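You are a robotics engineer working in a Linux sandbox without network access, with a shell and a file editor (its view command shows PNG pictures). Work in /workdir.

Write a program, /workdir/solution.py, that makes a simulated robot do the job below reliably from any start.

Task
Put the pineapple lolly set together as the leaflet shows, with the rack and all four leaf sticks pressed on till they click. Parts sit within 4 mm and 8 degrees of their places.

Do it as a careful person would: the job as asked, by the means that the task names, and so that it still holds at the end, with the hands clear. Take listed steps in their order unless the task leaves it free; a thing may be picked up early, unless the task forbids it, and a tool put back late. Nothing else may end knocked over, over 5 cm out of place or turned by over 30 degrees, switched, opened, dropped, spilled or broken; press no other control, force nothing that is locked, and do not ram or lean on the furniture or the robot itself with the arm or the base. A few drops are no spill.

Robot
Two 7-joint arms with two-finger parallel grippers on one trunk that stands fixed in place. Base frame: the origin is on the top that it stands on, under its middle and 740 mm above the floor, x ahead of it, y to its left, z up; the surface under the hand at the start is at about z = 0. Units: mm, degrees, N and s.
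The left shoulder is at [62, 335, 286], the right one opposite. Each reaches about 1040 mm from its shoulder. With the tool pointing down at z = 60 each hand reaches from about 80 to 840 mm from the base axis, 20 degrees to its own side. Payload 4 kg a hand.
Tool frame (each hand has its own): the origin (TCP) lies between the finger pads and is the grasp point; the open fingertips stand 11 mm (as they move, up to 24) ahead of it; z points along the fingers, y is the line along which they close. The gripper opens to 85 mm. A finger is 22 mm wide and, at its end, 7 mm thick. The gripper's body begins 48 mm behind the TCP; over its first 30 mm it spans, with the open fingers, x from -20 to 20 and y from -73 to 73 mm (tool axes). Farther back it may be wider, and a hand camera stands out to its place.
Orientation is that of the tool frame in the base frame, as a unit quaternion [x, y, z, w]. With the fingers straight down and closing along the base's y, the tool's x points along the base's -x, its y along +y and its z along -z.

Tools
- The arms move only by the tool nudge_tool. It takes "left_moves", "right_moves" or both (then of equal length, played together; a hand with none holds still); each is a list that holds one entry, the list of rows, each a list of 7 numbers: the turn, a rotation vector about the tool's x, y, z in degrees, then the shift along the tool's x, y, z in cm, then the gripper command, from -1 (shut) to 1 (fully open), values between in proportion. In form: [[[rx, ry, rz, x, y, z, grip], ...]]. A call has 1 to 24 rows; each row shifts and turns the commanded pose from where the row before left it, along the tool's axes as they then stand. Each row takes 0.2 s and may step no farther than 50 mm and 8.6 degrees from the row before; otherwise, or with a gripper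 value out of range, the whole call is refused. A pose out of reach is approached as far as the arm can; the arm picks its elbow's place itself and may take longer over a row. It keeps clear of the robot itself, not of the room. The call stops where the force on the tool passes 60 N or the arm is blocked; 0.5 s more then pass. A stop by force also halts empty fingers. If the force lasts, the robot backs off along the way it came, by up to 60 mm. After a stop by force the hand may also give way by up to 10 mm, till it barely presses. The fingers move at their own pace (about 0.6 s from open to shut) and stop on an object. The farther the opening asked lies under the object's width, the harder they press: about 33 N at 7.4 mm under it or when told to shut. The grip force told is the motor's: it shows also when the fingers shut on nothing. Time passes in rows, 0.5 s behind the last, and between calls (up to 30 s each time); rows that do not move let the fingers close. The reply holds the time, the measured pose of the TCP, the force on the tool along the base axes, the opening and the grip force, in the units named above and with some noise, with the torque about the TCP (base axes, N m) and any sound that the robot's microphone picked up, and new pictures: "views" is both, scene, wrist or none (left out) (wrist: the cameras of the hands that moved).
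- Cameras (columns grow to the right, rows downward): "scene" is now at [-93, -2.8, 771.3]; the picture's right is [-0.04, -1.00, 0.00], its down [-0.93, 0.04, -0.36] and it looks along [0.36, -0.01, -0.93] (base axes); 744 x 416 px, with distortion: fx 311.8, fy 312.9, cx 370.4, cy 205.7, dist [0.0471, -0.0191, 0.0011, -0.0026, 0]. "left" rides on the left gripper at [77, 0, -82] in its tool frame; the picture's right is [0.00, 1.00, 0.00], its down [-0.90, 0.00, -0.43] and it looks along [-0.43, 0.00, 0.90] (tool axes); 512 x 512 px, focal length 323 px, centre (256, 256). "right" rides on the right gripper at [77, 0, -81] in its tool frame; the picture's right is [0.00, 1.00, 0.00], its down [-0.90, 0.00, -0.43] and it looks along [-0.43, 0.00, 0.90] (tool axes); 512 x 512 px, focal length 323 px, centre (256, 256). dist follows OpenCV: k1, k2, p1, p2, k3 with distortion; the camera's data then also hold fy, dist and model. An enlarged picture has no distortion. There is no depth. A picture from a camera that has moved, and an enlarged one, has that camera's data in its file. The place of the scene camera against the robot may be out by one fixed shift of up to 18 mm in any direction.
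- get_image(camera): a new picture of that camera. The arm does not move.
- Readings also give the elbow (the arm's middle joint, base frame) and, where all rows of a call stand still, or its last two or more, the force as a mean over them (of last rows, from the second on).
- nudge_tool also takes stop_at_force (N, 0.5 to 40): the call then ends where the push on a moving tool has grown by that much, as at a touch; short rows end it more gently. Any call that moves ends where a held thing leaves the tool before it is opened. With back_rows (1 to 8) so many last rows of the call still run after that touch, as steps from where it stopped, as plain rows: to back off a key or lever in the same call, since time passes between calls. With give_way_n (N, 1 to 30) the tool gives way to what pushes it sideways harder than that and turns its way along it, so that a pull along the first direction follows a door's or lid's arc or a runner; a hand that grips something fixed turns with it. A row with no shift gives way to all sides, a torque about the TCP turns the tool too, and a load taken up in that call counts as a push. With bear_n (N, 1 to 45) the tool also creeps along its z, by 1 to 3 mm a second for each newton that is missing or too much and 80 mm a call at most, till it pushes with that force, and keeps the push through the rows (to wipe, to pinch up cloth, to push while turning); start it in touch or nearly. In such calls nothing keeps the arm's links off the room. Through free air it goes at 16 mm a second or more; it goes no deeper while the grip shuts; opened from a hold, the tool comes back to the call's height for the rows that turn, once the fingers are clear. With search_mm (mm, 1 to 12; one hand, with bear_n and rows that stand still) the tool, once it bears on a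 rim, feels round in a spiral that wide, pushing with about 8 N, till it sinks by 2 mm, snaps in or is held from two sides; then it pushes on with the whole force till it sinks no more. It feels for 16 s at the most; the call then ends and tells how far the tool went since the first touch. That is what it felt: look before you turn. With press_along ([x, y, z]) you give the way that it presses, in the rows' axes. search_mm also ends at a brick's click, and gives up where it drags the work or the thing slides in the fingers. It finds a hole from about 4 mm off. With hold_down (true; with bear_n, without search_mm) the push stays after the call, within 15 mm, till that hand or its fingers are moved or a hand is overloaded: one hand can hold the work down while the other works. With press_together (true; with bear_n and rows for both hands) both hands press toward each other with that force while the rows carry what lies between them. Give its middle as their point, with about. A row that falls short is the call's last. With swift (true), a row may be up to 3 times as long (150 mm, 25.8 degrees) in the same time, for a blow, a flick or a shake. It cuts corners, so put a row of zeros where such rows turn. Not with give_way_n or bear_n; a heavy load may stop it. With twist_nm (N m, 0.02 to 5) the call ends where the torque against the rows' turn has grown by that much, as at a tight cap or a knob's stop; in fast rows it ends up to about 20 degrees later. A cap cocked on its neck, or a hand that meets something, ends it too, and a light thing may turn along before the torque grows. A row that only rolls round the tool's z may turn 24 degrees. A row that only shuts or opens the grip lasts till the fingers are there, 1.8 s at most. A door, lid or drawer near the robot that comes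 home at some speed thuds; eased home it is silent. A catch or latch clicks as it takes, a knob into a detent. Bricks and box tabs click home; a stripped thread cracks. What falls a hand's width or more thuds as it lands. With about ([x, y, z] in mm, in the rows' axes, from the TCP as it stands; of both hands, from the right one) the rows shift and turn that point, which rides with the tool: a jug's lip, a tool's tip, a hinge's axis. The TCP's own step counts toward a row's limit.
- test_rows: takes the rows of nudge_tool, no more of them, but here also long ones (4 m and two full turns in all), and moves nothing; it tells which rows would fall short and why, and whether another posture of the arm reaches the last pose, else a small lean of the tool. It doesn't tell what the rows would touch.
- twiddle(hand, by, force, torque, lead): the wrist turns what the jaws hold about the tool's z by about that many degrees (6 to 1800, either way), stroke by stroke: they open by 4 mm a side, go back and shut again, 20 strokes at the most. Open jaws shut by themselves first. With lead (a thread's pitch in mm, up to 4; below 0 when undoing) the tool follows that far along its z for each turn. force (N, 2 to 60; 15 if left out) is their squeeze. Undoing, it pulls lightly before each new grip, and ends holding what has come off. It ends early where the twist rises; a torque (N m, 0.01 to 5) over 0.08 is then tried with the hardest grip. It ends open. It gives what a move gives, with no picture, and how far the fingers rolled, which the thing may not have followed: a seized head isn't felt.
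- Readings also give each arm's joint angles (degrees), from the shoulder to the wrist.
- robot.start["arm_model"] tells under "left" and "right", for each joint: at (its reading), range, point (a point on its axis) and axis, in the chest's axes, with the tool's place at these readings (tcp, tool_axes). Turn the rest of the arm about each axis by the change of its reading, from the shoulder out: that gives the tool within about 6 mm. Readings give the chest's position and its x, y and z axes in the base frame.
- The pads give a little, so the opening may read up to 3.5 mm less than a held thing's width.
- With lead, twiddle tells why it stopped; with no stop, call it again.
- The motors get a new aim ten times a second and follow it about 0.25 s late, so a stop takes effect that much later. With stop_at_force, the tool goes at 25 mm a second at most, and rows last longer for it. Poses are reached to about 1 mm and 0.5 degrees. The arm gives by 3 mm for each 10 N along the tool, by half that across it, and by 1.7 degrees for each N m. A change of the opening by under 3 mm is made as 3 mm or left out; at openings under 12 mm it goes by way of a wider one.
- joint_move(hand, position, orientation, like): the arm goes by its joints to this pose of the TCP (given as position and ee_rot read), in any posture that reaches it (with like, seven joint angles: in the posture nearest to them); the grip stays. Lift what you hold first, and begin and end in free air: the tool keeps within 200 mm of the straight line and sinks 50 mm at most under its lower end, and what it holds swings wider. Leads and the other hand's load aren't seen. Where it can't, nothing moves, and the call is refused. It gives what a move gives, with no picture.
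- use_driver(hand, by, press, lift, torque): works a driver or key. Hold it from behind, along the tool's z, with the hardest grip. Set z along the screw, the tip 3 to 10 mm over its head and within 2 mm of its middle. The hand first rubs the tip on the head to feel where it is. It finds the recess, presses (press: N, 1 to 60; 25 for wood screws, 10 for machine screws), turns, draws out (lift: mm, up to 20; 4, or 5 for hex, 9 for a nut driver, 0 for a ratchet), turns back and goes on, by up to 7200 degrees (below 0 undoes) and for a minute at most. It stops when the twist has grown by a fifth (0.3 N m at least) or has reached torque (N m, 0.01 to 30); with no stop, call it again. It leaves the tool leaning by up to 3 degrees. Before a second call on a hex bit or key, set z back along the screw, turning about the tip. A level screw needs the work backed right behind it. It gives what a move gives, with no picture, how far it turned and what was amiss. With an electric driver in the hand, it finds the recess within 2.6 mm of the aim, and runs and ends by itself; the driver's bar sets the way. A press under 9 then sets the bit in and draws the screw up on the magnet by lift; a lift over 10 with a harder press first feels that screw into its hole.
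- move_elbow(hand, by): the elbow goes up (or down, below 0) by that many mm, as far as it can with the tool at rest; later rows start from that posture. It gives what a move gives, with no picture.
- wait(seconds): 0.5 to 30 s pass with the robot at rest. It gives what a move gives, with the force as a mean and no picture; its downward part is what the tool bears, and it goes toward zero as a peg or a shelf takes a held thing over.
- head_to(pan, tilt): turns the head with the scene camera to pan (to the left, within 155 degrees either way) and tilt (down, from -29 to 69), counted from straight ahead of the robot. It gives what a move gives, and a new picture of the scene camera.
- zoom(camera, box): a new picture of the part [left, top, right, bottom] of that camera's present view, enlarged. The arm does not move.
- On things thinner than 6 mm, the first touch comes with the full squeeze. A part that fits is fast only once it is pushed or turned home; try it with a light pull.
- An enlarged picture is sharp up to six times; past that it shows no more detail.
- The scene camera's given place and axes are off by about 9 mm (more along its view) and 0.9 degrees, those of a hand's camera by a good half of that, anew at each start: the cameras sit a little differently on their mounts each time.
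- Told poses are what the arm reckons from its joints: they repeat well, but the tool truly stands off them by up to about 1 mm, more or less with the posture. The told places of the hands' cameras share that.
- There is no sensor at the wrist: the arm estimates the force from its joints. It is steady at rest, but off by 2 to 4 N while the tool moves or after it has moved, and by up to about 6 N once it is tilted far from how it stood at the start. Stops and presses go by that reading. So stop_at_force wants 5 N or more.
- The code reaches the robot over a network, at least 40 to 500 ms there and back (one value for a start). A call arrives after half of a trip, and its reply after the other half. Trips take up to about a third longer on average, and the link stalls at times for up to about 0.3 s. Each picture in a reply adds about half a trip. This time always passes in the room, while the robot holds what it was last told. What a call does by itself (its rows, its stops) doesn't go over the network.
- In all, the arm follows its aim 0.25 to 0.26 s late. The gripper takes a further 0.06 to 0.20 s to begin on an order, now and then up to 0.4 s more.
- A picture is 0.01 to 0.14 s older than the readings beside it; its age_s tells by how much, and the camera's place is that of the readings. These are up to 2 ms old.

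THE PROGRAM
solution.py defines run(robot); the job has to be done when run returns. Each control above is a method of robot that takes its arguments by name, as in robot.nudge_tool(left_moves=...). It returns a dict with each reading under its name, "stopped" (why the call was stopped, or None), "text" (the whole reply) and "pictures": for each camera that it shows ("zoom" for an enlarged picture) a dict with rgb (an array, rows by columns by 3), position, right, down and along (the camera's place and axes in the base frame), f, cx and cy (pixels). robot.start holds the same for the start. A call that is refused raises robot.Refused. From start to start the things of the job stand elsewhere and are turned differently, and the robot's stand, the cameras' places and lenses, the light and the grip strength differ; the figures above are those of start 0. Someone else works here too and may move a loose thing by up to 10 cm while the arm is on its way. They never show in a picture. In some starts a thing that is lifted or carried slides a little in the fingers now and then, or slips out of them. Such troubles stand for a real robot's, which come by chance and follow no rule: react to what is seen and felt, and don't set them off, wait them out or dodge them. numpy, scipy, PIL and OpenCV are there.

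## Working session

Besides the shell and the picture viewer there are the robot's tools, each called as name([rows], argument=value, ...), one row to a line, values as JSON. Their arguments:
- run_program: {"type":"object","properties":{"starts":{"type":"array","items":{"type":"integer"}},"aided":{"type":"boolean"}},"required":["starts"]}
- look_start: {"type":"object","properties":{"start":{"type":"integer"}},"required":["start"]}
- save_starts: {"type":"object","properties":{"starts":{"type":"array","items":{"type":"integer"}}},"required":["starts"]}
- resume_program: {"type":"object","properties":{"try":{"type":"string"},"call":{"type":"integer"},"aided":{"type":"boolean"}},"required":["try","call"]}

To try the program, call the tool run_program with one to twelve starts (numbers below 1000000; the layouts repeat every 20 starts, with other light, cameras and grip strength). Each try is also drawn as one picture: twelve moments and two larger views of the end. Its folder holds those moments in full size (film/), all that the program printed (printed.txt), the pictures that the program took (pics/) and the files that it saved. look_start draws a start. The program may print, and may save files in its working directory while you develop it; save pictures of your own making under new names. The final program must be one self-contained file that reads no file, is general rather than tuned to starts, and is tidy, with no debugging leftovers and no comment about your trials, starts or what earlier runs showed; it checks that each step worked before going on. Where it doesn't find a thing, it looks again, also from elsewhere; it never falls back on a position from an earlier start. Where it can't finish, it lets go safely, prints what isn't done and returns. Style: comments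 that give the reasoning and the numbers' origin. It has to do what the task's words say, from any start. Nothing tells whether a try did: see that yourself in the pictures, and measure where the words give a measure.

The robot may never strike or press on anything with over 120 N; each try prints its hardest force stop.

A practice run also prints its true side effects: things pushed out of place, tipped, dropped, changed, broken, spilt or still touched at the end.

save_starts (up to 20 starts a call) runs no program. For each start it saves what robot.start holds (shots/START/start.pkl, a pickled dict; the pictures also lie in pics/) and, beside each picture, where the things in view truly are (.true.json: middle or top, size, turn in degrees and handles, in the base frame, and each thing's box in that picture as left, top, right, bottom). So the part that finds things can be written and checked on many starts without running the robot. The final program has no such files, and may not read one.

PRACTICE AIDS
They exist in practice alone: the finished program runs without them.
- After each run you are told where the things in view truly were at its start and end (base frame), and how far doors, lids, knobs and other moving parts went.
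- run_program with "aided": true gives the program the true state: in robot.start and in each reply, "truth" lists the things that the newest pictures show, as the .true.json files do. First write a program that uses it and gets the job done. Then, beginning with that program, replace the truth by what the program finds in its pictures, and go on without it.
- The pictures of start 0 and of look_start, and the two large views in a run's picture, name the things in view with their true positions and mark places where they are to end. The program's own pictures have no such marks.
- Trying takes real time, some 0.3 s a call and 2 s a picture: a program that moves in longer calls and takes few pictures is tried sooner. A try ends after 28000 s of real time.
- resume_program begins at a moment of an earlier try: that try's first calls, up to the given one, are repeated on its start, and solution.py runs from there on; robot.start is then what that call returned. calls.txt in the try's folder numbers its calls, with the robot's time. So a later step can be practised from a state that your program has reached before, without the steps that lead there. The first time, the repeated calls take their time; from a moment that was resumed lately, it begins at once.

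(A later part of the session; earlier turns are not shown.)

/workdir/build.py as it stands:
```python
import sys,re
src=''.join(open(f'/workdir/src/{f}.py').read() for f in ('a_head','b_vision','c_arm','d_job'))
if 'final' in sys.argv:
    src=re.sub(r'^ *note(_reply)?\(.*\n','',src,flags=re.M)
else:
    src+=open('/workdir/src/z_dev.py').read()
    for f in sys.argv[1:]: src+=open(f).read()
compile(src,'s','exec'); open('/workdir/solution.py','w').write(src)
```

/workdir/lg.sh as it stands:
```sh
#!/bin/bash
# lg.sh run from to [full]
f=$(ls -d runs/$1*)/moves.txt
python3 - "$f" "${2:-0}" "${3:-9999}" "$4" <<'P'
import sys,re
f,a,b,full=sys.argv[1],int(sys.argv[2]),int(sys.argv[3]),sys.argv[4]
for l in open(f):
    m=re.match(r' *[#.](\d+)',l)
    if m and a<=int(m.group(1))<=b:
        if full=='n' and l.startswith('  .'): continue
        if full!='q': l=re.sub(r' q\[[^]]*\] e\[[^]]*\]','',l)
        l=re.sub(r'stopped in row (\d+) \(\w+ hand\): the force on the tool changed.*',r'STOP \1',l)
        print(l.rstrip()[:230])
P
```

```bash
cd /workdir && ls runs/028_start104 runs/028_start104/film; cat runs/028_start104/printed.txt; wc -l runs/028_start104/calls.txt; head -5 runs/028_start104/calls.txt | cut -c1-400; grep -n -i -E "stop|60 N|blocked" runs/028_start104/calls.txt | cut -c1-300 | head -40
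```

```text
runs/028_start104:
calls.txt
film
film.png
pics
printed.txt
solution.py

runs/028_start104/film:
00_0s.png
01_24s.png
02_43s.png
03_66s.png
04_92s.png
05_118s.png
06_139s.png
07_174s.png
08_208s.png
09_264s.png
10_314s.png
11_373s.png
230 runs/028_start104/calls.txt
1 0.8 s nudge_tool
2 1.5 s nudge_tool
3 4.4 s joint_move
4 6.5 s joint_move
5 8.5 s joint_move
```

View /workdir/runs/028_start104/film.png

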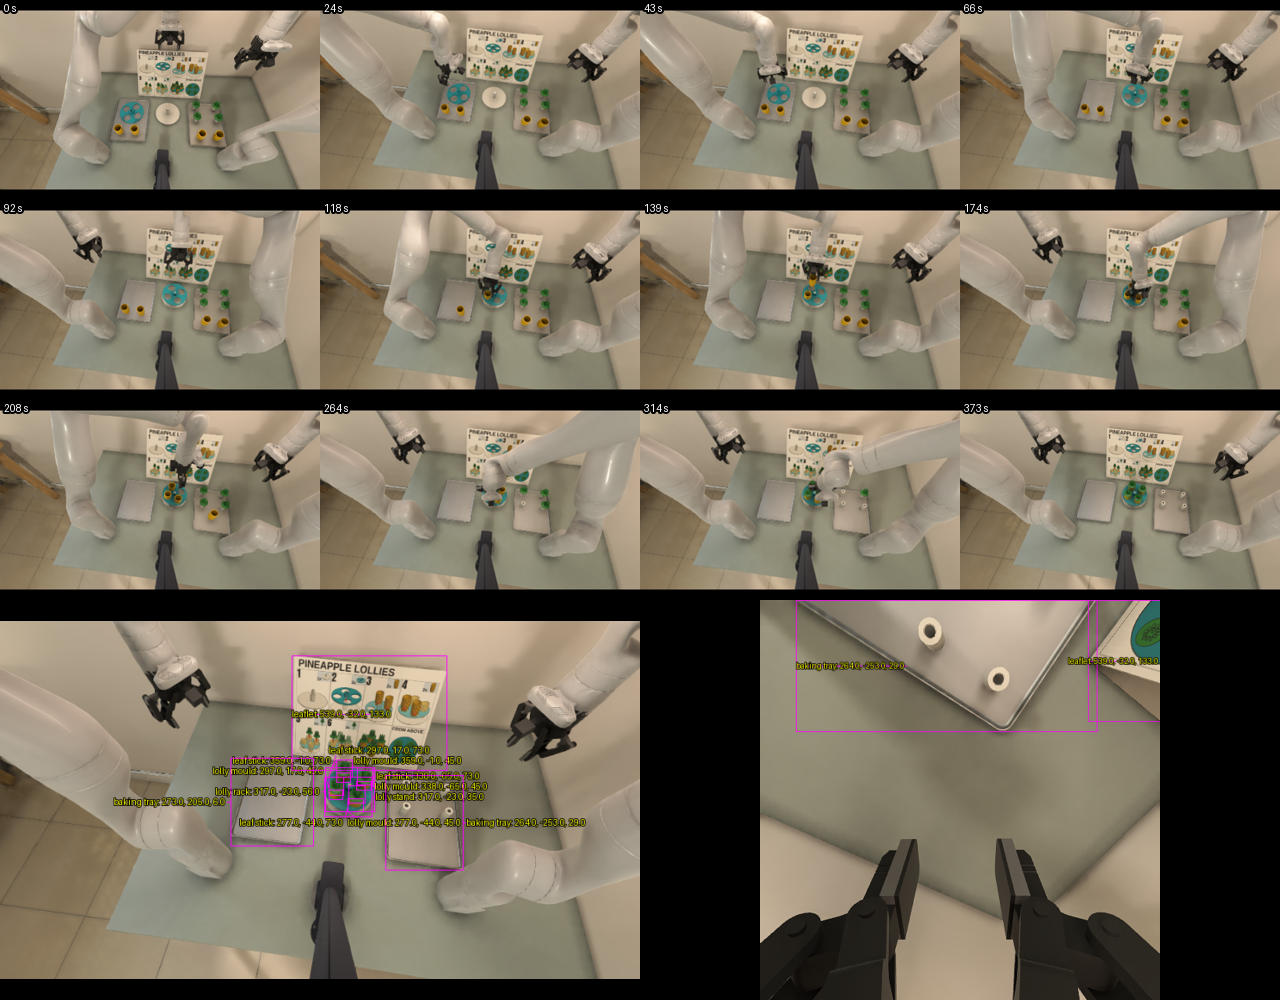

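```bash
cd /workdir && cat runs/028_start104/calls.txt | sed -n 95,160p | tr '\n' ';'; python3 build.py; cat src/z_dev.py
```

```text
95 152.3 s joint_move;96 154.4 s joint_move;97 154.4 s get_image;98 155.9 s nudge_tool;99 158.2 s nudge_tool;100 158.3 s get_image;101 160.1 s nudge_tool;102 161.6 s nudge_tool;103 163.3 s nudge_tool;104 166.1 s nudge_tool;105 166.1 s get_image;106 167.8 s nudge_tool;107 169.5 s nudge_tool;108 169.6 s get_image;109 174.2 s nudge_tool;110 176.5 s nudge_tool;111 177.6 s nudge_tool;112 179.0 s nudge_tool;113 182.5 s joint_move;114 182.6 s get_image;115 184.3 s nudge_tool;116 186.6 s nudge_tool;117 186.7 s get_image;118 187.5 s nudge_tool;119 188.3 s nudge_tool;120 189.6 s nudge_tool;121 191.9 s joint_move;122 193.0 s joint_move;123 194.0 s head_to;124 194.3 s zoom;125 195.6 s nudge_tool;126 197.8 s joint_move;127 199.8 s joint_move;128 199.9 s get_image;129 203.9 s joint_move;130 204.0 s get_image;131 208.1 s joint_move;132 208.1 s get_image;133 211.9 s joint_move;134 215.5 s joint_move;135 217.6 s joint_move;136 217.7 s get_image;137 218.6 s nudge_tool;138 220.9 s nudge_tool;139 221.0 s get_image;140 222.8 s nudge_tool;141 224.0 s nudge_tool;142 225.7 s nudge_tool;143 228.1 s nudge_tool;144 228.2 s get_image;145 229.0 s nudge_tool;146 230.8 s nudge_tool;147 230.8 s get_image;148 235.2 s nudge_tool;149 237.5 s nudge_tool;150 238.5 s nudge_tool;151 239.8 s nudge_tool;152 243.4 s joint_move;153 243.5 s get_image;154 244.8 s nudge_tool;155 247.2 s nudge_tool;156 247.2 s get_image;157 249.5 s nudge_tool;158 250.6 s nudge_tool;159 252.3 s nudge_tool;160 254.5 s nudge_tool;

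# ---- development only
import time as _time
np.set_printoptions(precision=2, suppress=True, linewidth=250)
MODEL9={'left': {'at': [24.97, 38.03, -16.43, 45.22, 10.17, 97.68, 143.38], 'range': [[-175.0, 175.0], [-126.0, 126.0], [-175.0, 175.0], [2.0, 145.0], [-175.0, 175.0], [-117.0, 117.0], [-175.0, 175.0]], 'point': [[60.0, 330.0, -128.3], [62.3, 334.9, 0.0], [182.5, 285.9, 165.8], [296.1, 226.3, 332.6], [457.9, 98.1, 361.9], [542.0, 35.3, 376.2], [542.2, 35.0, 208.8]], 'axis': [[0.0, 0.0, -1.0], [0.4221, 0.9066, 0.0], [0.5585, -0.26, 0.7877], [0.6068, 0.7755, -0.1743], [0.7948, -0.5915, 0.1353], [0.597, 0.8023, 0.0007], [0.0018, -0.0005, -1.0]], 'slides': [False, False, False, False, False, False, False], 'tcp': [542.4, 35.0, 66.7], 'tool_axes': [[-1.0, 0.0005, -0.0018], [0.0005, 1.0, -0.0005], [0.0018, -0.0005, -1.0]]}, 'right': {'at': [-52.78, 45.38, -93.97, 102.79, 45.6, 83.83, 130.8], 'range': [[-175.0, 175.0], [-126.0, 126.0], [-175.0, 175.0], [2.0, 145.0], [-175.0, 175.0], [-117.0, 117.0], [-175.0, 175.0]], 'point': [[60.0, -330.0, -128.3], [55.7, -333.3, 0.0], [141.2, -456.4, 147.8], [228.7, -572.3, 300.1], [361.3, -412.3, 282.2], [430.1, -332.6, 270.8], [430.0, -332.5, 103.4]], 'axis': [[0.0, 0.0, 1.0], [0.7963, 0.6049, 0.0], [-0.4305, 0.5668, -0.7024], [-0.479, 0.5161, 0.7101], [-0.6507, -0.7517, 0.1075], [-0.7561, 0.6544, -0.0003], [-0.0003, 0.0002, 1.0]], 'slides': [False, False, False, False, False, False, False], 'tcp': [430.1, -332.5, -38.7], 'tool_axes': [[-1.0, 0.0013, -0.0003], [0.0013, 1.0, -0.0002], [0.0003, -0.0002, -1.0]]}}
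_S = {'truth': None, 'n': 0}
def _fmt(a):
    if isinstance(a, np.ndarray) and a.shape == (4, 4): return f"<{a[:3,3]} y{yaw_of(a):.1f} t{tilt_of(a):.1f}>"
    if isinstance(a, (float, np.floating)): return f"{a:.2f}"
    if isinstance(a, dict): return ' '.join(f"{k}:{_fmt(v)}" for k, v in a.items())
    if isinstance(a, (list, tuple)): return '[' + ' '.join(_fmt(v) for v in a) + ']'
    return str(a)
def note(*a):
    extra = ''
    poses = [p for p in a if isinstance(p, np.ndarray) and p.shape == (4, 4)]
    if _S['truth'] and poses and a[0] in ('held', 'standing', 'peg', 'seat', 'mount', 'lying'):
        name = {'rack': 'lolly rack', 'mould': 'lolly mould', 'stick': 'leaf stick'}.get(a[1] if isinstance(a[1], str) else '', 'lolly rack' if a[0] == 'mount' else 'lolly stand')
        c = [t for t in _S['truth'] if t['name'] == name]
        if c:
            mid = carry(poses[-1], {'lolly rack': 7, 'lolly mould': -36, 'leaf stick': -10.5, 'lolly stand': 26.5}[name] * Z)
            t = min(c, key=lambda t: np.linalg.norm(mid - t['centre']))
            extra = f"ERR {(mid - t['centre']).round(1)} true yaw {wrapped(t['yaw'], 90)} tilt {t['tilt']}"
    print(f"#{_S['n']}", *[_fmt(x) for x in a], extra, file=_LOG, flush=True)
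    if a[0] in ('trouble', 'done'): print(f"#{_S['n']}", *[_fmt(x) for x in a])
_LOG = open('moves.txt', 'w')
def note_reply(hand):
    r = hand.reply; s = hand.side
    extra = [t[:90] for t in r['text'].split('\n') if not t.startswith(('left_', 'right_', 'clock', 'chest', 'head', 'left joints', 'right joints', 'stops so'))]
    print(f"  .{_S['n']} {s[0]} t{r['clock']} {r[s+'_position']} y{yaw_of(hand.pose):.0f} q{np.round(r[s+'_joint angles']).astype(int).tolist()} e{np.round(r[s+'_elbow']).astype(int).tolist()} F{r[s+'_force']} w{r[s+'_width']}", *extra, file=_LOG, flush=True)
class _Spy:
    def __init__(s, robot): s._r = robot; s.start = dict(robot.start); s.start.setdefault('arm_model', MODEL9); s.Refused = robot.Refused
    def __getattr__(s, name):
        def call(**kw):
            _S['n'] += 1
            r = getattr(s._r, name)(**kw)
            if r.get('truth') and r.get('pictures'): _S['truth'] = r['truth']
            r.pop('truth', None)
            return r
        return call
_run = run
def run(robot):
    t = _time.time()
    try:
        _run(_Spy(robot))
        tr = robot.get_image(camera='scene').get('truth')
        if tr:
            st = [t for t in tr if t['name'] == 'lolly rack'][0]; H = carry(upright(st['centre'], 0, st['yaw']), HOLES)
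            print('#9999 END', [(t['name'][-5:], round(float(np.linalg.norm(H[:, :2] - t['centre'][:2], axis=1).min()), 1), t['centre'][2], t['tilt']) for t in tr if t['name'] in ('lolly mould', 'leaf stick')], file=_LOG, flush=True)
    except SystemExit: pass
    finally:
        log = f'real {_time.time() - t:.0f} s cpu {_time.process_time():.0f}'; print(log)
```

run_program(starts=[104], aided=true)

```text
start 104: the program ran to its end; ended at 341 s after 210 calls; force stops 1, the hardest at 60 N; side effects: none; picture: runs/029_start104/film.png
truly, at the start (base frame, mm): lolly stand middle [318.0, -23.0, 35.0], turned 73.0 degrees; lolly mould middle [183.0, 250.0, 40.0], turned -90.0 degrees; lolly mould middle [183.0, 160.0, 40.0], turned -90.0 degrees; lolly mould middle [174.0, -208.0, 40.0], turned -90.0 degrees; lolly mould middle [173.0, -298.0, 40.0], turned -90.0 degrees; lolly rack middle [315.0, 205.0, 16.0], turned -75.0 degrees; leaf stick middle [354.0, -194.0, 56.0], turned -90.0 degrees; leaf stick middle [353.0, -314.0, 56.0], turned -90.0 degrees; leaf stick middle [276.0, -193.0, 56.0], turned -90.0 degrees; leaf stick middle [275.0, -313.0, 56.0], turned -90.0 degrees; leaflet middle [539.0, -32.0, 133.0], turned -91.0 degrees; baking tray middle [264.0, -253.0, 29.0], turned -90.0 degrees
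truly, at the end (base frame, mm): lolly stand middle [317.0, -24.0, 35.0], turned 73.0 degrees; lolly mould middle [295.0, 16.0, 45.0], turned -110.0 degrees; lolly mould middle [359.0, -2.0, 45.0], turned -83.0 degrees; lolly mould middle [276.0, -46.0, 45.0], turned -84.0 degrees; lolly mould middle [339.0, -64.0, 45.0], turned -107.0 degrees; lolly rack middle [317.0, -24.0, 56.0], turned -107.0 degrees; leaf stick middle [359.0, -2.0, 73.0], turned -67.0 degrees; leaf stick middle [339.0, -64.0, 73.0], turned -35.0 degrees; leaf stick middle [295.0, 16.0, 73.0], turned -35.0 degrees; leaf stick middle [276.0, -46.0, 73.0], turned 4.0 degrees; baking tray middle [264.0, -253.0, 29.0], turned -90.0 degrees; baking tray middle [273.0, 205.0, 6.0], turned -90.0 degrees; leaflet middle [539.0, -32.0, 133.0], turned -91.0 degrees
#209 done True [stick stick stick stick]
real 150 s cpu 7
```

```bash
cd /workdir && grep -n -i -E "stop|trouble|60" runs/029_start104/moves.txt | grep -v -E "the force on the tool changed" | grep -i -E "stop|trouble" | cut -c1-400; ./lg.sh 029_start104 0 9999 q | grep -E "^  \." | awk '{print}' | cut -c1-220 | sed -n 1,175p
```

```text
173:  .137 r t220.8 [276.2, -195.0, 93.9] y-43 q[54, 20, -2, 140, 43, 30, 42] e[149, -217, 681] F[0.7, 0.0, -0.8] w26.8 stopped in row 1 (right hand): the force on the tool passed its limit at 60 N (the reading
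  .1 l t0.8 [543.1, -12.7, 319.7] y0 q[32, 42, -8, 43, 6, 95, 142] e[300, 185, 599] F[-0.2, -0.2, -0.1] w85.2
  .2 r t1.5 [399.0, -368.6, 338.3] y0 q[109, -36, 74, 98, 35, 93, 144] e[149, -558, 628] F[0.0, 0.0, 0.1] w85.2
  .3 l t4.4 [451.5, 194.0, 290.2] y18 q[13, 16, -9, 91, 3, 73, 139] e[173, 310, 691] F[1.1, -0.4, -0.7] w85.2
  .4 l t6.5 [359.2, 400.1, 259.8] y57 q[-14, 3, 0, 113, 0, 64, 136] e[81, 341, 706] F[0.4, 0.3, -0.3] w85.2
  .5 r t8.5 [389.3, -371.1, 318.3] y-18 q[80, -20, 65, 111, 25, 70, 140] e[45, -471, 682] F[0.2, -0.5, -0.9] w85.2
  .6 r t10.8 [379.8, -374.0, 299.2] y-33 q[44, -8, 41, 116, 15, 61, 137] e[24, -375, 703] F[0.5, 0.4, -1.0] w85.2
  .7 r t14.1 [360.0, -380.2, 259.6] y-55 q[-13, 3, -4, 113, 0, 64, 134] e[80, -340, 706] F[0.2, -0.4, -1.0] w85.2
  .10 l t18.1 [326.6, 201.2, 165.5] y8 q[18, 11, -8, 125, 2, 44, 145] e[135, 311, 699] F[-0.5, 0.2, -0.5] w85.2
  .12 l t19.2 [327.7, 201.6, 200.5] y8 q[17, 7, -9, 121, 1, 52, 146] e[109, 320, 704] F[0.3, -0.2, -1.8] w85.2
  .13 l t20.2 [298.2, 205.6, 222.8] y8 q[18, 1, -10, 122, 1, 56, 144] e[70, 332, 707] F[-0.1, -0.7, -0.4] w85.2
  .15 l t24.2 [319.1, 226.0, 170.3] y73 q[18, 8, -3, 127, 1, 45, 84] e[118, 316, 702] F[-0.7, -0.4, -0.7] w85.2
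  .17 l t25.1 [319.1, 225.9, 174.9] y73 q[18, 8, -3, 126, 1, 46, 84] e[114, 318, 703] F[-0.4, -1.7, -0.2] w85.2
  .18 l t29.3 [312.9, 204.8, 174.4] y138 q[24, 8, -3, 126, 1, 46, 15] e[115, 312, 703] F[1.5, -1.4, -1.5] w85.2
  .20 l t37.2 [387.0, 225.2, 165.2] y17 q[5, 29, -6, 101, -7, 70, 156] e[264, 319, 654] F[0.5, 1.1, -1.2] w85.2
  .22 l t38.2 [386.8, 225.3, 171.0] y17 q[5, 29, -6, 101, -7, 70, 156] e[260, 319, 656] F[1.2, 0.3, -0.9] w85.2
  .23 l t40.9 [327.3, -21.9, 170.6] y-9 q[50, 26, -4, 99, 2, 54, 134] e[185, 191, 663] F[0.9, -0.4, -1.0] w85.2
  .26 l t43.5 [314.3, 205.7, 164.7] y18 q[21, 9, -5, 127, 1, 44, 136] e[124, 311, 701] F[1.1, -1.5, -0.2] w85.2
  .28 l t44.8 [314.0, 205.1, 103.2] y18 q[22, 18, -5, 132, 3, 30, 133] e[183, 287, 686] F[0.4, -0.5, -1.7] w50.4
  .29 l t47.2 [314.7, 205.4, 60.0] y18 q[22, 26, -4, 135, 5, 19, 132] e[229, 266, 666] F[0.1, 0.6, -0.4] w50.4
  .31 l t49.2 [314.2, 205.4, 34.4] y18 q[23, 30, -3, 136, 6, 13, 131] e[256, 251, 650] F[0.5, -0.5, -0.3] w50.4
  .32 l t50.4 [314.0, 205.2, 34.4] y18 q[23, 30, -3, 137, 6, 13, 131] e[256, 251, 650] F[0.8, -0.1, 0.5] w26.0
  .33 l t52.1 [313.8, 205.6, 149.0] y18 q[18, 11, -9, 129, 2, 40, 134] e[140, 310, 698] F[0.1, -0.8, -2.4] w26.0
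  .34 l t55.3 [405.3, -44.2, 147.9] y-14 q[38, 37, -15, 87, 11, 58, 138] e[261, 181, 624] F[0.3, -0.2, -0.9] w26.0
  .37 l t57.9 [316.0, -23.2, 148.3] y-14 q[43, 29, -16, 102, 10, 51, 131] e[210, 198, 656] F[0.1, -1.2, -2.0] w26.0
  .38 l t60.0 [315.7, -23.5, 108.5] y-14 q[44, 32, -15, 105, 11, 44, 130] e[226, 179, 642] F[0.1, -0.1, -1.2] w26.0
  .40 l t62.3 [316.3, -23.0, 79.4] y-14 q[44, 36, -14, 106, 13, 40, 129] e[239, 165, 629] F[1.4, -0.6, -1.0] w26.0
  .41 l t65.1 [316.7, -23.2, 74.7] y-14 q[44, 36, -14, 106, 13, 39, 128] e[241, 163, 627] F[0.3, -0.3, -0.2] w26.0 heard: snap STOP 11
  .42 l t66.0 [316.7, -23.1, 74.6] y-14 q[44, 36, -14, 106, 13, 39, 128] e[241, 162, 627] F[0.4, -0.2, -0.8] w38.8
  .43 l t67.6 [316.1, -22.6, 200.0] y-14 q[40, 25, -19, 97, 9, 59, 132] e[197, 222, 669] F[0.9, -0.1, -1.5] w38.8
  .44 l t69.6 [338.7, 188.6, 230.2] y15 q[15, 7, -15, 115, 4, 59, 134] e[109, 323, 704] F[1.0, -1.3, -2.0] w38.8
  .45 l t71.7 [360.3, 400.5, 260.4] y57 q[-9, 3, 5, 112, 0, 65, 136] e[84, 339, 706] F[0.2, -0.7, -1.0] w38.8
  .46 r t75.1 [322.2, -21.9, 195.8] y15 q[46, 20, -5, 104, 2, 56, 144] e[166, -229, 680] F[-0.2, -0.6, -1.0] w85.2
  .48 r t76.0 [322.6, -22.3, 200.6] y15 q[46, 20, -5, 103, 2, 57, 144] e[164, -232, 682] F[0.0, 0.0, -1.4] w85.2
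  .49 r t77.3 [303.3, -27.9, 263.0] y15 q[48, 14, -4, 99, 1, 67, 143] e[130, -260, 695] F[-0.3, 0.2, -2.2] w85.2
  .51 r t81.3 [330.4, -37.4, 210.0] y-50 q[43, 19, -5, 103, 2, 58, 81] e[161, -243, 685] F[0.1, 0.7, -1.0] w85.2
  .53 r t85.6 [318.7, -23.5, 215.2] y-115 q[46, 18, -4, 102, 2, 59, 14] e[156, -238, 685] F[0.4, 0.1, -0.9] w85.2
  .55 r t93.3 [393.9, -16.4, 191.0] y5 q[31, 40, -8, 75, -7, 84, 149] e[293, -195, 609] F[-0.5, 2.3, 0.6] w85.2
  .57 r t94.3 [393.9, -16.9, 200.1] y5 q[31, 39, -8, 74, -7, 85, 149] e[291, -197, 612] F[-0.7, 1.7, -0.7] w85.2
  .58 r t96.3 [376.8, -208.5, 230.1] y-19 q[9, 16, -9, 104, -2, 69, 143] e[176, -316, 690] F[-0.1, 1.2, -1.6] w85.2
  .59 r t98.3 [359.7, -400.7, 260.2] y-59 q[-17, 4, -4, 112, 0, 64, 135] e[83, -343, 706] F[0.1, 0.7, -2.5] w85.2
  .60 l t100.2 [188.8, 250.7, 165.3] y11 q[-2, 11, -15, 133, -9, 59, 161] e[140, 338, 699] F[-0.1, 2.4, -1.2] w38.8
  .62 l t101.8 [183.4, 250.4, 148.5] y10 q[-1, 14, -16, 135, -8, 55, 161] e[157, 337, 695] F[-0.4, 0.7, -1.0] w60.8
  .63 l t104.1 [183.3, 250.1, 106.1] y10 q[0, 21, -16, 138, -7, 44, 161] e[212, 336, 678] F[-1.4, 0.7, -0.7] w60.8
  .65 l t106.0 [182.9, 250.4, 79.6] y10 q[-2, 27, -18, 140, -4, 37, 158] e[250, 342, 661] F[-0.6, 1.7, -1.7] w60.8
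  .66 l t107.0 [183.4, 250.2, 80.6] y10 q[-2, 27, -19, 140, -4, 37, 158] e[249, 343, 662] F[1.0, 1.0, 3.1] w41.2
  .67 l t108.7 [183.0, 249.8, 194.6] y10 q[-8, 7, -22, 130, -8, 66, 160] e[107, 342, 704] F[0.3, 1.1, -0.9] w41.2
  .68 l t112.5 [379.8, -31.7, 196.5] y-9 q[28, 47, -26, 66, 2, 90, 138] e[334, 192, 574] F[-0.1, 1.3, -0.6] w41.2
  .70 l t114.4 [295.4, 17.2, 195.6] y-9 q[24, 36, -30, 88, 0, 78, 137] e[286, 236, 628] F[0.4, 1.5, -1.5] w41.2
  .71 l t116.1 [295.3, 17.1, 166.8] y-9 q[25, 38, -28, 91, 0, 74, 138] e[295, 227, 619] F[0.1, 2.2, -0.4] w41.2
  .73 l t120.6 [295.2, 16.7, 91.1] y-9 q[26, 45, -27, 95, 3, 64, 139] e[329, 207, 585] F[-0.5, 1.6, 0.2] w41.2
  .74 l t122.7 [295.1, 16.4, 85.4] y-9 q[26, 46, -27, 95, 3, 63, 138] e[332, 205, 582] F[0.3, 1.9, 0.7] w41.2 STOP 7
  .75 l t123.6 [295.1, 16.4, 85.4] y-9 q[26, 46, -27, 95, 3, 63, 138] e[332, 205, 582] F[0.2, 1.9, 0.0] w54.0
  .76 l t125.7 [295.2, 16.2, 199.9] y-9 q[24, 36, -30, 88, 0, 79, 137] e[287, 238, 628] F[0.1, 2.2, -0.7] w54.0
  .77 l t128.4 [189.9, 161.2, 164.7] y-9 q[34, 10, -7, 129, -9, 54, 153] e[122, 294, 701] F[-0.2, 1.2, -0.2] w54.0
  .79 l t129.8 [183.0, 160.2, 149.1] y-10 q[35, 12, -8, 131, -9, 50, 154] e[133, 285, 698] F[-0.2, 1.5, -0.6] w60.0
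  .80 l t132.2 [183.2, 160.3, 105.9] y-10 q[35, 19, -8, 135, -9, 40, 154] e[173, 257, 685] F[0.2, 0.1, -1.7] w60.0
  .82 l t134.1 [183.3, 160.4, 79.3] y-10 q[35, 24, -9, 136, -9, 33, 155] e[200, 239, 672] F[0.0, 1.0, -1.3] w60.0
  .83 l t135.7 [183.2, 160.5, 79.3] y-10 q[35, 24, -9, 136, -9, 33, 155] e[200, 239, 672] F[0.1, 1.1, -1.2] w41.2
  .84 l t137.5 [182.9, 160.2, 194.7] y-10 q[32, 6, -10, 126, -8, 61, 152] e[99, 312, 704] F[-0.7, 0.1, -1.6] w41.2
  .85 l t140.0 [371.2, -26.9, 193.9] y-4 q[39, 37, -6, 78, -6, 77, 141] e[258, 178, 624] F[-1.5, -0.1, -1.1] w41.2
  .87 l t141.0 [357.4, -2.3, 194.3] y-4 q[38, 33, -6, 85, -7, 74, 143] e[244, 193, 639] F[0.1, 1.2, -1.2] w41.2
  .88 l t142.8 [358.2, -2.6, 165.1] y-4 q[38, 35, -6, 87, -7, 70, 144] e[255, 185, 630] F[-0.1, 0.1, -0.7] w41.2
  .90 l t147.3 [357.1, -2.2, 90.0] y-4 q[38, 41, -6, 92, -7, 59, 145] e[282, 163, 602] F[0.5, 0.7, 0.0] w41.2
  .91 l t149.3 [357.5, -2.3, 84.2] y-4 q[38, 42, -6, 92, -7, 58, 145] e[285, 161, 599] F[0.3, 1.0, 0.3] w41.2 STOP 8
  .92 l t150.3 [357.5, -2.3, 84.1] y-4 q[38, 42, -6, 92, -7, 58, 145] e[285, 161, 599] F[0.3, 0.9, -0.1] w54.4
  .93 l t151.7 [357.3, -2.0, 200.1] y-4 q[38, 33, -6, 84, -7, 75, 143] e[242, 195, 640] F[0.0, 0.9, -1.1] w54.4
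  .94 l t153.6 [359.0, 199.1, 229.7] y20 q[13, 12, -7, 108, -3, 65, 141] e[148, 315, 697] F[-0.1, -0.8, -0.3] w54.4
  .95 l t155.7 [359.5, 400.3, 259.6] y57 q[-14, 3, 0, 112, 0, 64, 136] e[82, 341, 706] F[-0.4, -1.1, -1.7] w54.4
  .96 r t157.7 [182.1, -206.2, 164.5] y16 q[12, 8, -26, 133, -3, 54, 159] e[113, -324, 703] F[-0.5, 3.2, -1.0] w85.2
  .98 r t158.7 [173.9, -207.5, 147.3] y18 q[14, 10, -27, 136, -2, 50, 158] e[128, -320, 701] F[-0.1, 0.9, 0.3] w60.0
  .99 r t161.0 [173.9, -207.3, 105.3] y18 q[16, 18, -25, 140, 2, 38, 154] e[182, -300, 687] F[-0.8, 1.6, 0.5] w60.0
  .101 r t162.9 [173.6, -208.0, 78.5] y18 q[19, 23, -23, 142, 6, 31, 150] e[217, -282, 674] F[-0.8, 2.5, -0.7] w60.0
  .102 r t164.4 [173.2, -208.1, 79.1] y18 q[19, 23, -24, 142, 6, 31, 150] e[215, -283, 674] F[-0.6, 1.9, 2.3] w40.8
  .103 r t166.2 [173.0, -207.9, 194.3] y18 q[9, 2, -29, 131, -5, 62, 162] e[74, -334, 706] F[-0.8, 2.8, -1.4] w40.8
  .104 r t168.7 [366.0, -2.5, 194.2] y23 q[28, 38, -26, 80, 9, 79, 149] e[289, -214, 619] F[0.6, 1.5, -1.5] w40.8
  .106 r t170.4 [275.8, -46.8, 194.8] y23 q[28, 27, -28, 100, 5, 70, 146] e[228, -249, 663] F[-0.7, 2.2, 0.4] w40.8
  .107 r t172.1 [275.5, -46.8, 166.3] y23 q[28, 29, -28, 102, 6, 65, 146] e[242, -240, 655] F[-0.9, 1.5, 0.0] w40.8
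  .109 r t176.8 [274.7, -45.6, 92.3] y23 q[30, 37, -26, 107, 10, 53, 143] e[280, -211, 625] F[1.0, 3.2, -1.2] w40.8
  .110 r t178.9 [274.4, -45.1, 84.1] y23 q[30, 38, -26, 108, 10, 52, 143] e[284, -208, 621] F[1.2, 2.9, 0.3] w40.8 STOP 8
  .111 r t179.9 [274.4, -45.1, 84.1] y23 q[30, 38, -26, 108, 10, 52, 143] e[284, -208, 621] F[1.2, 3.1, -0.3] w54.0
  .112 r t181.2 [275.1, -45.3, 200.5] y23 q[26, 27, -31, 99, 6, 70, 145] e[230, -254, 663] F[-0.7, 2.0, -1.0] w54.0
  .113 r t184.7 [182.9, -296.2, 164.9] y-30 q[-30, 17, -24, 133, -7, 62, 161] e[160, -395, 690] F[-0.3, 1.3, 0.0] w54.0
  .115 r t186.5 [174.1, -297.0, 148.5] y-14 q[-25, 21, -29, 133, 0, 60, 161] e[191, -399, 680] F[-1.2, 0.7, 1.2] w60.0
  .116 r t188.8 [173.9, -296.7, 105.3] y-14 q[-23, 29, -27, 136, 3, 50, 158] e[243, -413, 655] F[-1.6, 1.6, 1.8] w60.0
  .118 r t190.7 [174.3, -296.9, 79.5] y-14 q[-21, 34, -26, 137, 6, 44, 156] e[275, -419, 636] F[-1.5, 1.9, 1.7] w60.0
  .119 r t192.2 [174.1, -297.0, 79.2] y-14 q[-21, 34, -26, 137, 6, 44, 156] e[276, -419, 636] F[-1.6, 1.9, 1.6] w40.4
  .120 r t193.9 [173.3, -297.2, 195.5] y-14 q[-29, 14, -32, 129, -3, 71, 164] e[139, -382, 696] F[-0.9, 1.1, 0.4] w40.4
  .121 r t196.7 [376.6, -56.8, 194.2] y-31 q[3, 39, -31, 89, -11, 73, 123] e[320, -322, 616] F[-1.2, 0.7, -0.3] w40.4
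  .123 r t198.0 [339.7, -65.0, 194.2] y-31 q[2, 35, -32, 97, -12, 69, 123] e[297, -330, 633] F[-1.6, 0.6, 0.0] w40.4
  .124 r t199.7 [339.4, -64.8, 165.8] y-31 q[3, 37, -30, 99, -12, 65, 125] e[312, -323, 623] F[-0.4, 0.8, 1.3] w40.4
  .126 r t204.4 [338.9, -65.2, 91.7] y-31 q[4, 45, -29, 102, -10, 55, 127] e[355, -316, 586] F[-1.1, 1.3, 1.5] w40.4
  .127 r t206.8 [339.7, -64.1, 84.1] y-31 q[4, 46, -29, 102, -10, 54, 127] e[360, -315, 581] F[-2.0, 1.2, 0.8] w40.4 STOP 9
  .128 r t207.7 [339.8, -64.0, 84.0] y-31 q[4, 46, -29, 102, -10, 54, 128] e[360, -315, 581] F[-1.9, 1.6, 0.0] w54.0
  .129 r t209.1 [339.3, -65.1, 200.2] y-31 q[1, 34, -33, 97, -12, 70, 123] e[294, -331, 636] F[-0.7, 0.9, 0.5] w54.0
  .130 r t211.4 [308.7, -126.6, 188.2] y-40 q[24, 21, -21, 108, 8, 65, 91] e[197, -276, 680] F[-0.3, 2.2, 0.1] w54.0
  .131 r t213.7 [279.1, -187.7, 175.6] y-42 q[50, 7, -6, 132, 28, 48, 61] e[96, -295, 704] F[-0.5, 0.7, -1.2] w54.0
  .133 r t215.1 [277.5, -195.0, 176.3] y-43 q[50, 6, -6, 133, 28, 48, 61] e[93, -300, 704] F[-0.2, 1.1, -1.4] w48.0
  .134 r t217.5 [277.8, -195.4, 132.8] y-43 q[51, 13, -5, 137, 34, 39, 52] e[123, -260, 696] F[-0.9, 1.1, -1.1] w47.6
  .136 r t219.8 [276.5, -194.7, 94.1] y-43 q[54, 20, -2, 140, 43, 30, 42] e[149, -216, 681] F[0.9, 0.2, 0.5] w48.0
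  .137 r t220.8 [276.2, -195.0, 93.9] y-43 q[54, 20, -2, 140, 43, 30, 42] e[149, -217, 681] F[0.7, 0.0, -0.8] w26.8 stopped in row 1 (right hand): the force on the tool passed its limit at 60 N (the reading
  .138 r t222.5 [276.7, -195.5, 205.7] y-43 q[47, 2, -8, 130, 25, 54, 66] e[74, -323, 706] F[-0.9, 0.7, -1.4] w24.4
  .139 r t224.7 [305.5, 19.6, 205.1] y11 q[52, 17, -18, 112, 31, 45, 102] e[137, -240, 690] F[1.1, -0.4, -1.2] w24.4
  .141 r t225.6 [295.2, 15.3, 210.7] y11 q[53, 15, -18, 113, 31, 46, 101] e[130, -247, 692] F[0.2, -0.6, -2.0] w24.4
  .142 r t227.3 [294.8, 14.7, 182.1] y11 q[54, 18, -17, 116, 34, 41, 97] e[139, -230, 687] F[0.4, 0.0, -0.5] w24.4
  .144 r t231.0 [296.1, 15.7, 123.7] y12 q[58, 24, -12, 120, 44, 32, 86] e[157, -186, 669] F[0.6, 0.6, -1.1] w24.4
  .145 r t234.3 [296.6, 15.6, 117.3] y12 q[58, 25, -12, 121, 45, 31, 85] e[158, -181, 667] F[-0.2, -0.3, 0.7] w24.4 heard: snap STOP 14
  .146 r t235.3 [296.6, 15.5, 117.1] y12 q[58, 25, -12, 121, 45, 31, 85] e[158, -181, 667] F[0.0, -0.1, -0.8] w37.2
  .147 r t236.4 [295.8, 14.9, 199.8] y12 q[51, 16, -20, 114, 32, 44, 100] e[137, -243, 690] F[1.4, 1.1, -2.3] w37.2
  .148 r t237.9 [356.9, -188.9, 175.0] y-19 q[34, 8, -8, 131, 32, 36, 93] e[111, -302, 703] F[0.5, 0.2, -1.9] w37.2
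  .150 r t239.3 [355.7, -194.8, 176.5] y-20 q[34, 8, -8, 131, 32, 36, 93] e[108, -305, 703] F[0.8, 0.0, -1.7] w48.0
  .151 r t241.7 [355.6, -194.3, 133.1] y-20 q[37, 14, -5, 135, 43, 28, 81] e[145, -274, 694] F[0.8, 0.3, -1.4] w48.0
  .153 r t244.0 [355.4, -194.3, 94.7] y-20 q[43, 21, 3, 138, 57, 19, 66] e[172, -233, 679] F[0.2, 0.9, -2.4] w48.0
  .154 r t245.1 [355.3, -194.4, 94.6] y-20 q[43, 21, 3, 138, 57, 19, 66] e[172, -233, 679] F[0.3, 0.6, -2.1] w24.4
  .155 r t247.1 [355.8, -194.6, 228.0] y-20 q[30, 2, -11, 125, 24, 46, 103] e[71, -330, 706] F[-0.9, 1.4, -1.3] w24.4
  .156 r t249.2 [359.7, -2.4, 228.2] y3 q[45, 17, -17, 107, 29, 50, 104] e[148, -250, 690] F[1.3, 0.6, -2.2] w24.4
  .158 r t250.1 [358.6, -2.6, 228.2] y3 q[45, 17, -17, 107, 29, 50, 104] e[147, -250, 690] F[2.2, 1.1, -2.1] w24.4
  .159 r t252.7 [358.8, -3.1, 177.9] y3 q[47, 21, -15, 112, 34, 41, 98] e[165, -226, 680] F[1.3, -0.1, -0.5] w24.4
  .161 r t256.4 [359.4, -2.9, 118.5] y3 q[51, 27, -10, 117, 42, 32, 88] e[185, -186, 661] F[0.0, -0.6, -1.7] w24.4
  .162 r t259.9 [359.4, -2.3, 111.5] y3 q[51, 28, -10, 117, 44, 31, 87] e[187, -180, 658] F[1.4, -0.1, -0.5] w24.4 heard: snap STOP 15
  .163 r t260.8 [359.4, -2.3, 111.3] y3 q[51, 28, -10, 117, 44, 31, 87] e[187, -180, 658] F[1.8, 0.3, -1.5] w37.2
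  .164 r t262.0 [358.6, -3.0, 200.0] y3 q[45, 19, -18, 110, 32, 45, 100] e[159, -240, 685] F[1.2, -0.5, -1.9] w37.2
  .165 r t265.4 [279.4, -306.7, 175.0] y-84 q[29, 6, -3, 134, 23, 52, 48] e[98, -315, 705] F[0.3, 2.8, -1.0] w37.2
  .167 r t266.8 [275.6, -314.2, 177.1] y-86 q[28, 5, -2, 134, 23, 52, 48] e[93, -319, 705] F[0.4, 1.4, -1.9] w48.4
  .168 r t269.2 [275.7, -314.8, 134.0] y-86 q[29, 12, -1, 138, 28, 42, 41] e[137, -294, 698] F[-0.3, 1.3, -0.3] w48.4
  .170 r t271.5 [275.8, -314.7, 93.8] y-86 q[31, 20, 1, 142, 34, 32, 33] e[183, -263, 683] F[-0.8, 1.8, -0.4] w48.4
  .171 r t273.1 [275.9, -314.5, 94.2] y-86 q[30, 19, 1, 142, 34, 32, 33] e[183, -264, 683] F[0.0, 2.6, 0.5] w24.8
  .172 r t275.1 [275.0, -314.7, 227.1] y-86 q[26, -1, -3, 128, 20, 64, 53] e[53, -340, 706] F[-0.5, 2.3, -1.2] w24.8
  .173 r t278.0 [278.2, -47.2, 227.2] y8 q[44, 6, -25, 121, 28, 47, 102] e[96, -304, 704] F[0.3, 0.1, -2.5] w24.8
  .175 r t279.0 [274.9, -47.0, 226.1] y8 q[44, 6, -25, 121, 29, 47, 100] e[95, -304, 704] F[0.0, -0.3, -2.0] w24.8
  .176 r t281.5 [275.6, -46.8, 177.3] y8 q[47, 12, -24, 126, 38, 39, 89] e[122, -271, 698] F[-0.1, -0.9, -0.5] w24.8
  .178 r t285.4 [276.2, -46.8, 118.3] y8 q[54, 20, -17, 132, 54, 30, 71] e[150, -217, 681] F[-0.2, -0.2, -0.2] w24.8
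  .179 r t288.7 [276.2, -45.7, 111.2] y8 q[55, 21, -16, 132, 56, 29, 68] e[152, -209, 678] F[0.8, -0.4, 0.1] w24.8 heard: snap STOP 14
  .180 r t289.7 [276.3, -46.8, 111.0] y8 q[55, 21, -16, 132, 56, 29, 68] e[152, -210, 678] F[0.6, 0.3, -2.7] w37.6
  .181 r t290.8 [276.1, -46.5, 199.4] y8 q[44, 10, -26, 124, 34, 42, 94] e[112, -288, 701] F[2.4, 1.0, -1.6] w37.6
  .182 r t292.8 [356.9, -307.8, 175.0] y-56 q[20, 8, -4, 131, 31, 42, 76] e[114, -316, 703] F[0.2, 1.7, -0.3] w37.6
  .184 r t293.7 [353.9, -314.4, 177.6] y-57 q[20, 7, -4, 131, 30, 43, 76] e[109, -318, 704] F[-0.3, 2.4, -1.0] w48.8
  .185 r t296.1 [353.9, -314.9, 134.3] y-57 q[22, 13, -2, 136, 38, 34, 67] e[153, -299, 695] F[0.7, 0.7, -1.4] w48.4
  .187 r t298.6 [354.3, -315.3, 94.6] y-57 q[25, 20, 3, 139, 49, 25, 55] e[196, -272, 680] F[-0.2, 0.9, -0.8] w48.4
  .188 r t299.7 [354.2, -315.3, 94.4] y-57 q[25, 21, 3, 139, 49, 25, 55] e[196, -271, 680] F[-0.4, 0.8, -0.7] w24.8
  .189 r t301.6 [353.4, -315.6, 227.8] y-57 q[18, 1, -6, 126, 25, 53, 84] e[68, -333, 707] F[1.0, 1.4, -1.0] w24.8
  .190 r t304.2 [341.7, -64.6, 227.1] y-1 q[35, 10, -25, 116, 29, 48, 102] e[124, -293, 700] F[1.3, -0.2, -0.5] w24.8
  .192 r t305.1 [341.5, -64.9, 226.6] y-1 q[35, 10, -25, 116, 30, 48, 101] e[124, -292, 700] F[-0.2, 0.2, -0.3] w24.8
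  .193 r t307.6 [341.5, -64.7, 177.9] y-1 q[38, 16, -22, 121, 38, 40, 91] e[150, -267, 692] F[0.2, 1.2, -0.8] w24.8
  .195 r t311.3 [341.4, -64.8, 118.1] y-1 q[45, 22, -15, 127, 50, 30, 77] e[177, -221, 675] F[0.0, -0.2, -1.4] w24.8
  .196 r t314.5 [340.8, -64.5, 111.3] y-1 q[46, 24, -14, 127, 52, 29, 75] e[180, -215, 672] F[-0.6, -0.1, 0.9] w24.8 heard: snap STOP 13
  .197 r t315.5 [340.7, -64.5, 111.1] y-1 q[46, 24, -14, 127, 52, 29, 75] e[180, -215, 672] F[0.1, -0.1, -0.9] w37.6
  .198 r t316.7 [341.4, -64.6, 199.7] y-1 q[36, 13, -24, 120, 34, 43, 96] e[137, -281, 697] F[0.6, -0.3, -1.4] w37.6
  .199 l t317.9 [359.9, 399.9, 259.6] y57 q[-14, 3, -1, 112, 0, 64, 136] e[82, 341, 706] F[-0.1, -1.5, -2.1] w85.2
  .200 r t321.0 [360.0, -400.4, 260.3] y-59 q[-12, 3, 2, 112, 0, 64, 135] e[84, -340, 706] F[0.5, 1.8, -0.8] w37.6
  .201 l t323.5 [334.4, 189.5, 232.9] y7 q[19, 6, -10, 116, 2, 59, 143] e[100, 322, 705] F[-0.3, 0.3, -1.5] w85.2
  .202 l t325.6 [308.7, -20.9, 206.2] y-30 q[49, 23, -8, 98, 4, 60, 152] e[170, 212, 674] F[0.9, -0.7, -1.4] w85.2
  .204 l t329.7 [309.3, -30.2, 206.3] y35 q[53, 23, -4, 96, 2, 60, 88] e[166, 200, 672] F[0.6, 0.3, -2.1] w85.2
  .206 l t333.8 [318.8, -34.5, 206.7] y100 q[50, 24, -6, 95, 2, 61, 23] e[175, 199, 669] F[-0.4, -0.1, -2.2] w85.2
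  .208 l t337.7 [339.1, 182.7, 233.1] y71 q[22, 6, -6, 114, 1, 59, 80] e[105, 317, 704] F[0.0, 0.3, -1.4] w85.2
  .209 l t341.2 [359.9, 400.2, 259.8] y58 q[-10, 3, 4, 112, 0, 64, 136] e[83, 339, 706] F[-0.1, -0.6, -1.5] w85.2
```

```bash
cd /workdir && sed -n 165,180p runs/029_start104/moves.txt | cut -c1-330; grep -E "mount|standing stick" runs/029_start104/moves.txt | cut -c1-200; ls runs/029_start104/pics | sed -n 1,200p | grep -E "^13[0-9]"; sed -n 135,139p runs/029_start104/calls.txt
```

```text
  .131 r t213.7 [279.1, -187.7, 175.6] y-42 q[50, 7, -6, 132, 28, 48, 61] e[96, -295, 704] F[-0.5, 0.7, -1.2] w54.0
#132 standing stick <[ 277.43 -195.22   63.3 ] y0.0 t0.0> 1.00 ERR [ 1.4 -2.2 -3.2] true yaw 0.0 tilt 0
#132 standing stick <[ 277.43 -195.23   63.3 ] y0.0 t0.0> 1.00 ERR [ 1.4 -2.2 -3.2] true yaw 0.0 tilt 0
  .133 r t215.1 [277.5, -195.0, 176.3] y-43 q[50, 6, -6, 133, 28, 48, 61] e[93, -300, 704] F[-0.2, 1.1, -1.4] w48.0
  .134 r t217.5 [277.8, -195.4, 132.8] y-43 q[51, 13, -5, 137, 34, 39, 52] e[123, -260, 696] F[-0.9, 1.1, -1.1] w47.6
#135 standing stick <[ 277.06 -194.62   64.34] y0.0 t0.0> 1.00 ERR [ 1.1 -1.6 -2.2] true yaw 0.0 tilt 0
#135 standing stick <[ 277.06 -194.62   64.34] y0.0 t0.0> 1.00 ERR [ 1.1 -1.6 -2.2] true yaw 0.0 tilt 0
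  .136 r t219.8 [276.5, -194.7, 94.1] y-43 q[54, 20, -2, 140, 43, 30, 42] e[149, -216, 681] F[0.9, 0.2, 0.5] w48.0
  .137 r t220.8 [276.2, -195.0, 93.9] y-43 q[54, 20, -2, 140, 43, 30, 42] e[149, -217, 681] F[0.7, 0.0, -0.8] w26.8 stopped in row 1 (right hand): the force on the tool passed its limit at 60 N (the reading
  .138 r t222.5 [276.7, -195.5, 205.7] y-43 q[47, 2, -8, 130, 25, 54, 66] e[74, -323, 706] F[-0.9, 0.7, -1.4] w24.4
  .139 r t224.7 [305.5, 19.6, 205.1] y11 q[52, 17, -18, 112, 31, 45, 102] e[137, -240, 690] F[1.1, -0.4, -1.2] w24.4
#140 held stick <[-0.68 -0.46 -5.1 ] y-0.1 t0.2> <[305.15  19.86 170.43] y11.1 t0.1> 0.88 ERR [ 1.1 -0.1 -1.1] true yaw -36.0 tilt 1
#140 set <[318.12 -24.39  48.74] y73.5 t0.0> 0.63 
#140 standing mould <[295.13  15.74  81.95] y-0.0 t0.0> 0.59 ERR [ 0.1 -0.3  0.9] true yaw -20.0 tilt 0
  .141 r t225.6 [295.2, 15.3, 210.7] y11 q[53, 15, -18, 113, 31, 46, 101] e[130, -247, 692] F[0.2, -0.6, -2.0] w24.4
  .142 r t227.3 [294.8, 14.7, 182.1] y11 q[54, 18, -17, 116, 34, 41, 97] e[139, -230, 687] F[0.4, 0.0, -0.5] w24.4
#21 mount left [-4.16 -0.08 -3.33 -0.39  0.23  0.09] <[314.74 205.1    9.05] y15.2 t0.0> 0.17 ERR [-0.3  0.1  0. ] true yaw 15.0 tilt 0
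#56 mount right [ 2.77 -1.92  3.98  0.22 -0.43 -0.38] <[317.75 -23.5   48.54] y-16.3 t0.1> 0.21 ERR [-0.3 -0.5 -0.5] true yaw -17.0 tilt 0
#132 standing stick <[ 277.43 -195.22   63.3 ] y0.0 t0.0> 1.00 ERR [ 1.4 -2.2 -3.2] true yaw 0.0 tilt 0
#132 standing stick <[ 277.43 -195.23   63.3 ] y0.0 t0.0> 1.00 ERR [ 1.4 -2.2 -3.2] true yaw 0.0 tilt 0
#135 standing stick <[ 277.06 -194.62   64.34] y0.0 t0.0> 1.00 ERR [ 1.1 -1.6 -2.2] true yaw 0.0 tilt 0
#135 standing stick <[ 277.06 -194.62   64.34] y0.0 t0.0> 1.00 ERR [ 1.1 -1.6 -2.2] true yaw 0.0 tilt 0
#149 standing stick <[ 355.57 -194.4    63.68] y-0.0 t0.0> 1.00 ERR [ 1.6 -0.4 -2.8] true yaw 0.0 tilt 0
#149 standing stick <[ 355.57 -194.4    63.68] y-0.0 t0.0> 1.00 ERR [ 1.6 -0.4 -2.8] true yaw 0.0 tilt 0
#152 standing stick <[ 355.35 -194.18   64.41] y0.0 t0.0> 0.99 ERR [ 1.4 -0.2 -2.1] true yaw 0.0 tilt 0
#152 standing stick <[ 355.35 -194.18   64.41] y0.0 t0.0> 0.99 ERR [ 1.3 -0.2 -2.1] true yaw 0.0 tilt 0
#166 standing stick <[ 275.54 -314.53   63.89] y-0.0 t0.0> 0.96 ERR [ 0.5 -1.5 -2.6] true yaw 0.0 tilt 0
#166 standing stick <[ 275.54 -314.54   63.89] y-0.0 t0.0> 0.96 ERR [ 0.5 -1.5 -2.6] true yaw 0.0 tilt 0
#169 standing stick <[ 275.83 -314.38   64.36] y0.0 t0.0> 0.94 ERR [ 0.8 -1.4 -2.1] true yaw 0.0 tilt 0
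#169 standing stick <[ 275.83 -314.38   64.36] y0.0 t0.0> 0.94 ERR [ 0.8 -1.4 -2.1] true yaw 0.0 tilt 0
#183 standing stick <[ 353.96 -314.77   64.61] y-0.0 t0.0> 0.97 ERR [ 1.  -0.8 -1.9] true yaw 0.0 tilt 0
#183 standing stick <[ 353.96 -314.77   64.62] y-0.0 t0.0> 0.97 ERR [ 1.  -0.8 -1.9] true yaw 0.0 tilt 0
#186 standing stick <[ 354.13 -314.63   64.59] y0.0 t0.0> 1.00 ERR [ 1.1 -0.6 -1.9] true yaw 0.0 tilt 0
#186 standing stick <[ 354.13 -314.63   64.59] y0.0 t0.0> 1.00 ERR [ 1.1 -0.6 -1.9] true yaw 0.0 tilt 0
130_right.json
130_right.png
137_right.json
137_right.png
135 217.5 s get_image
136 219.8 s nudge_tool
137 220.8 s nudge_tool
138 222.5 s nudge_tool
139 224.7 s nudge_tool
```

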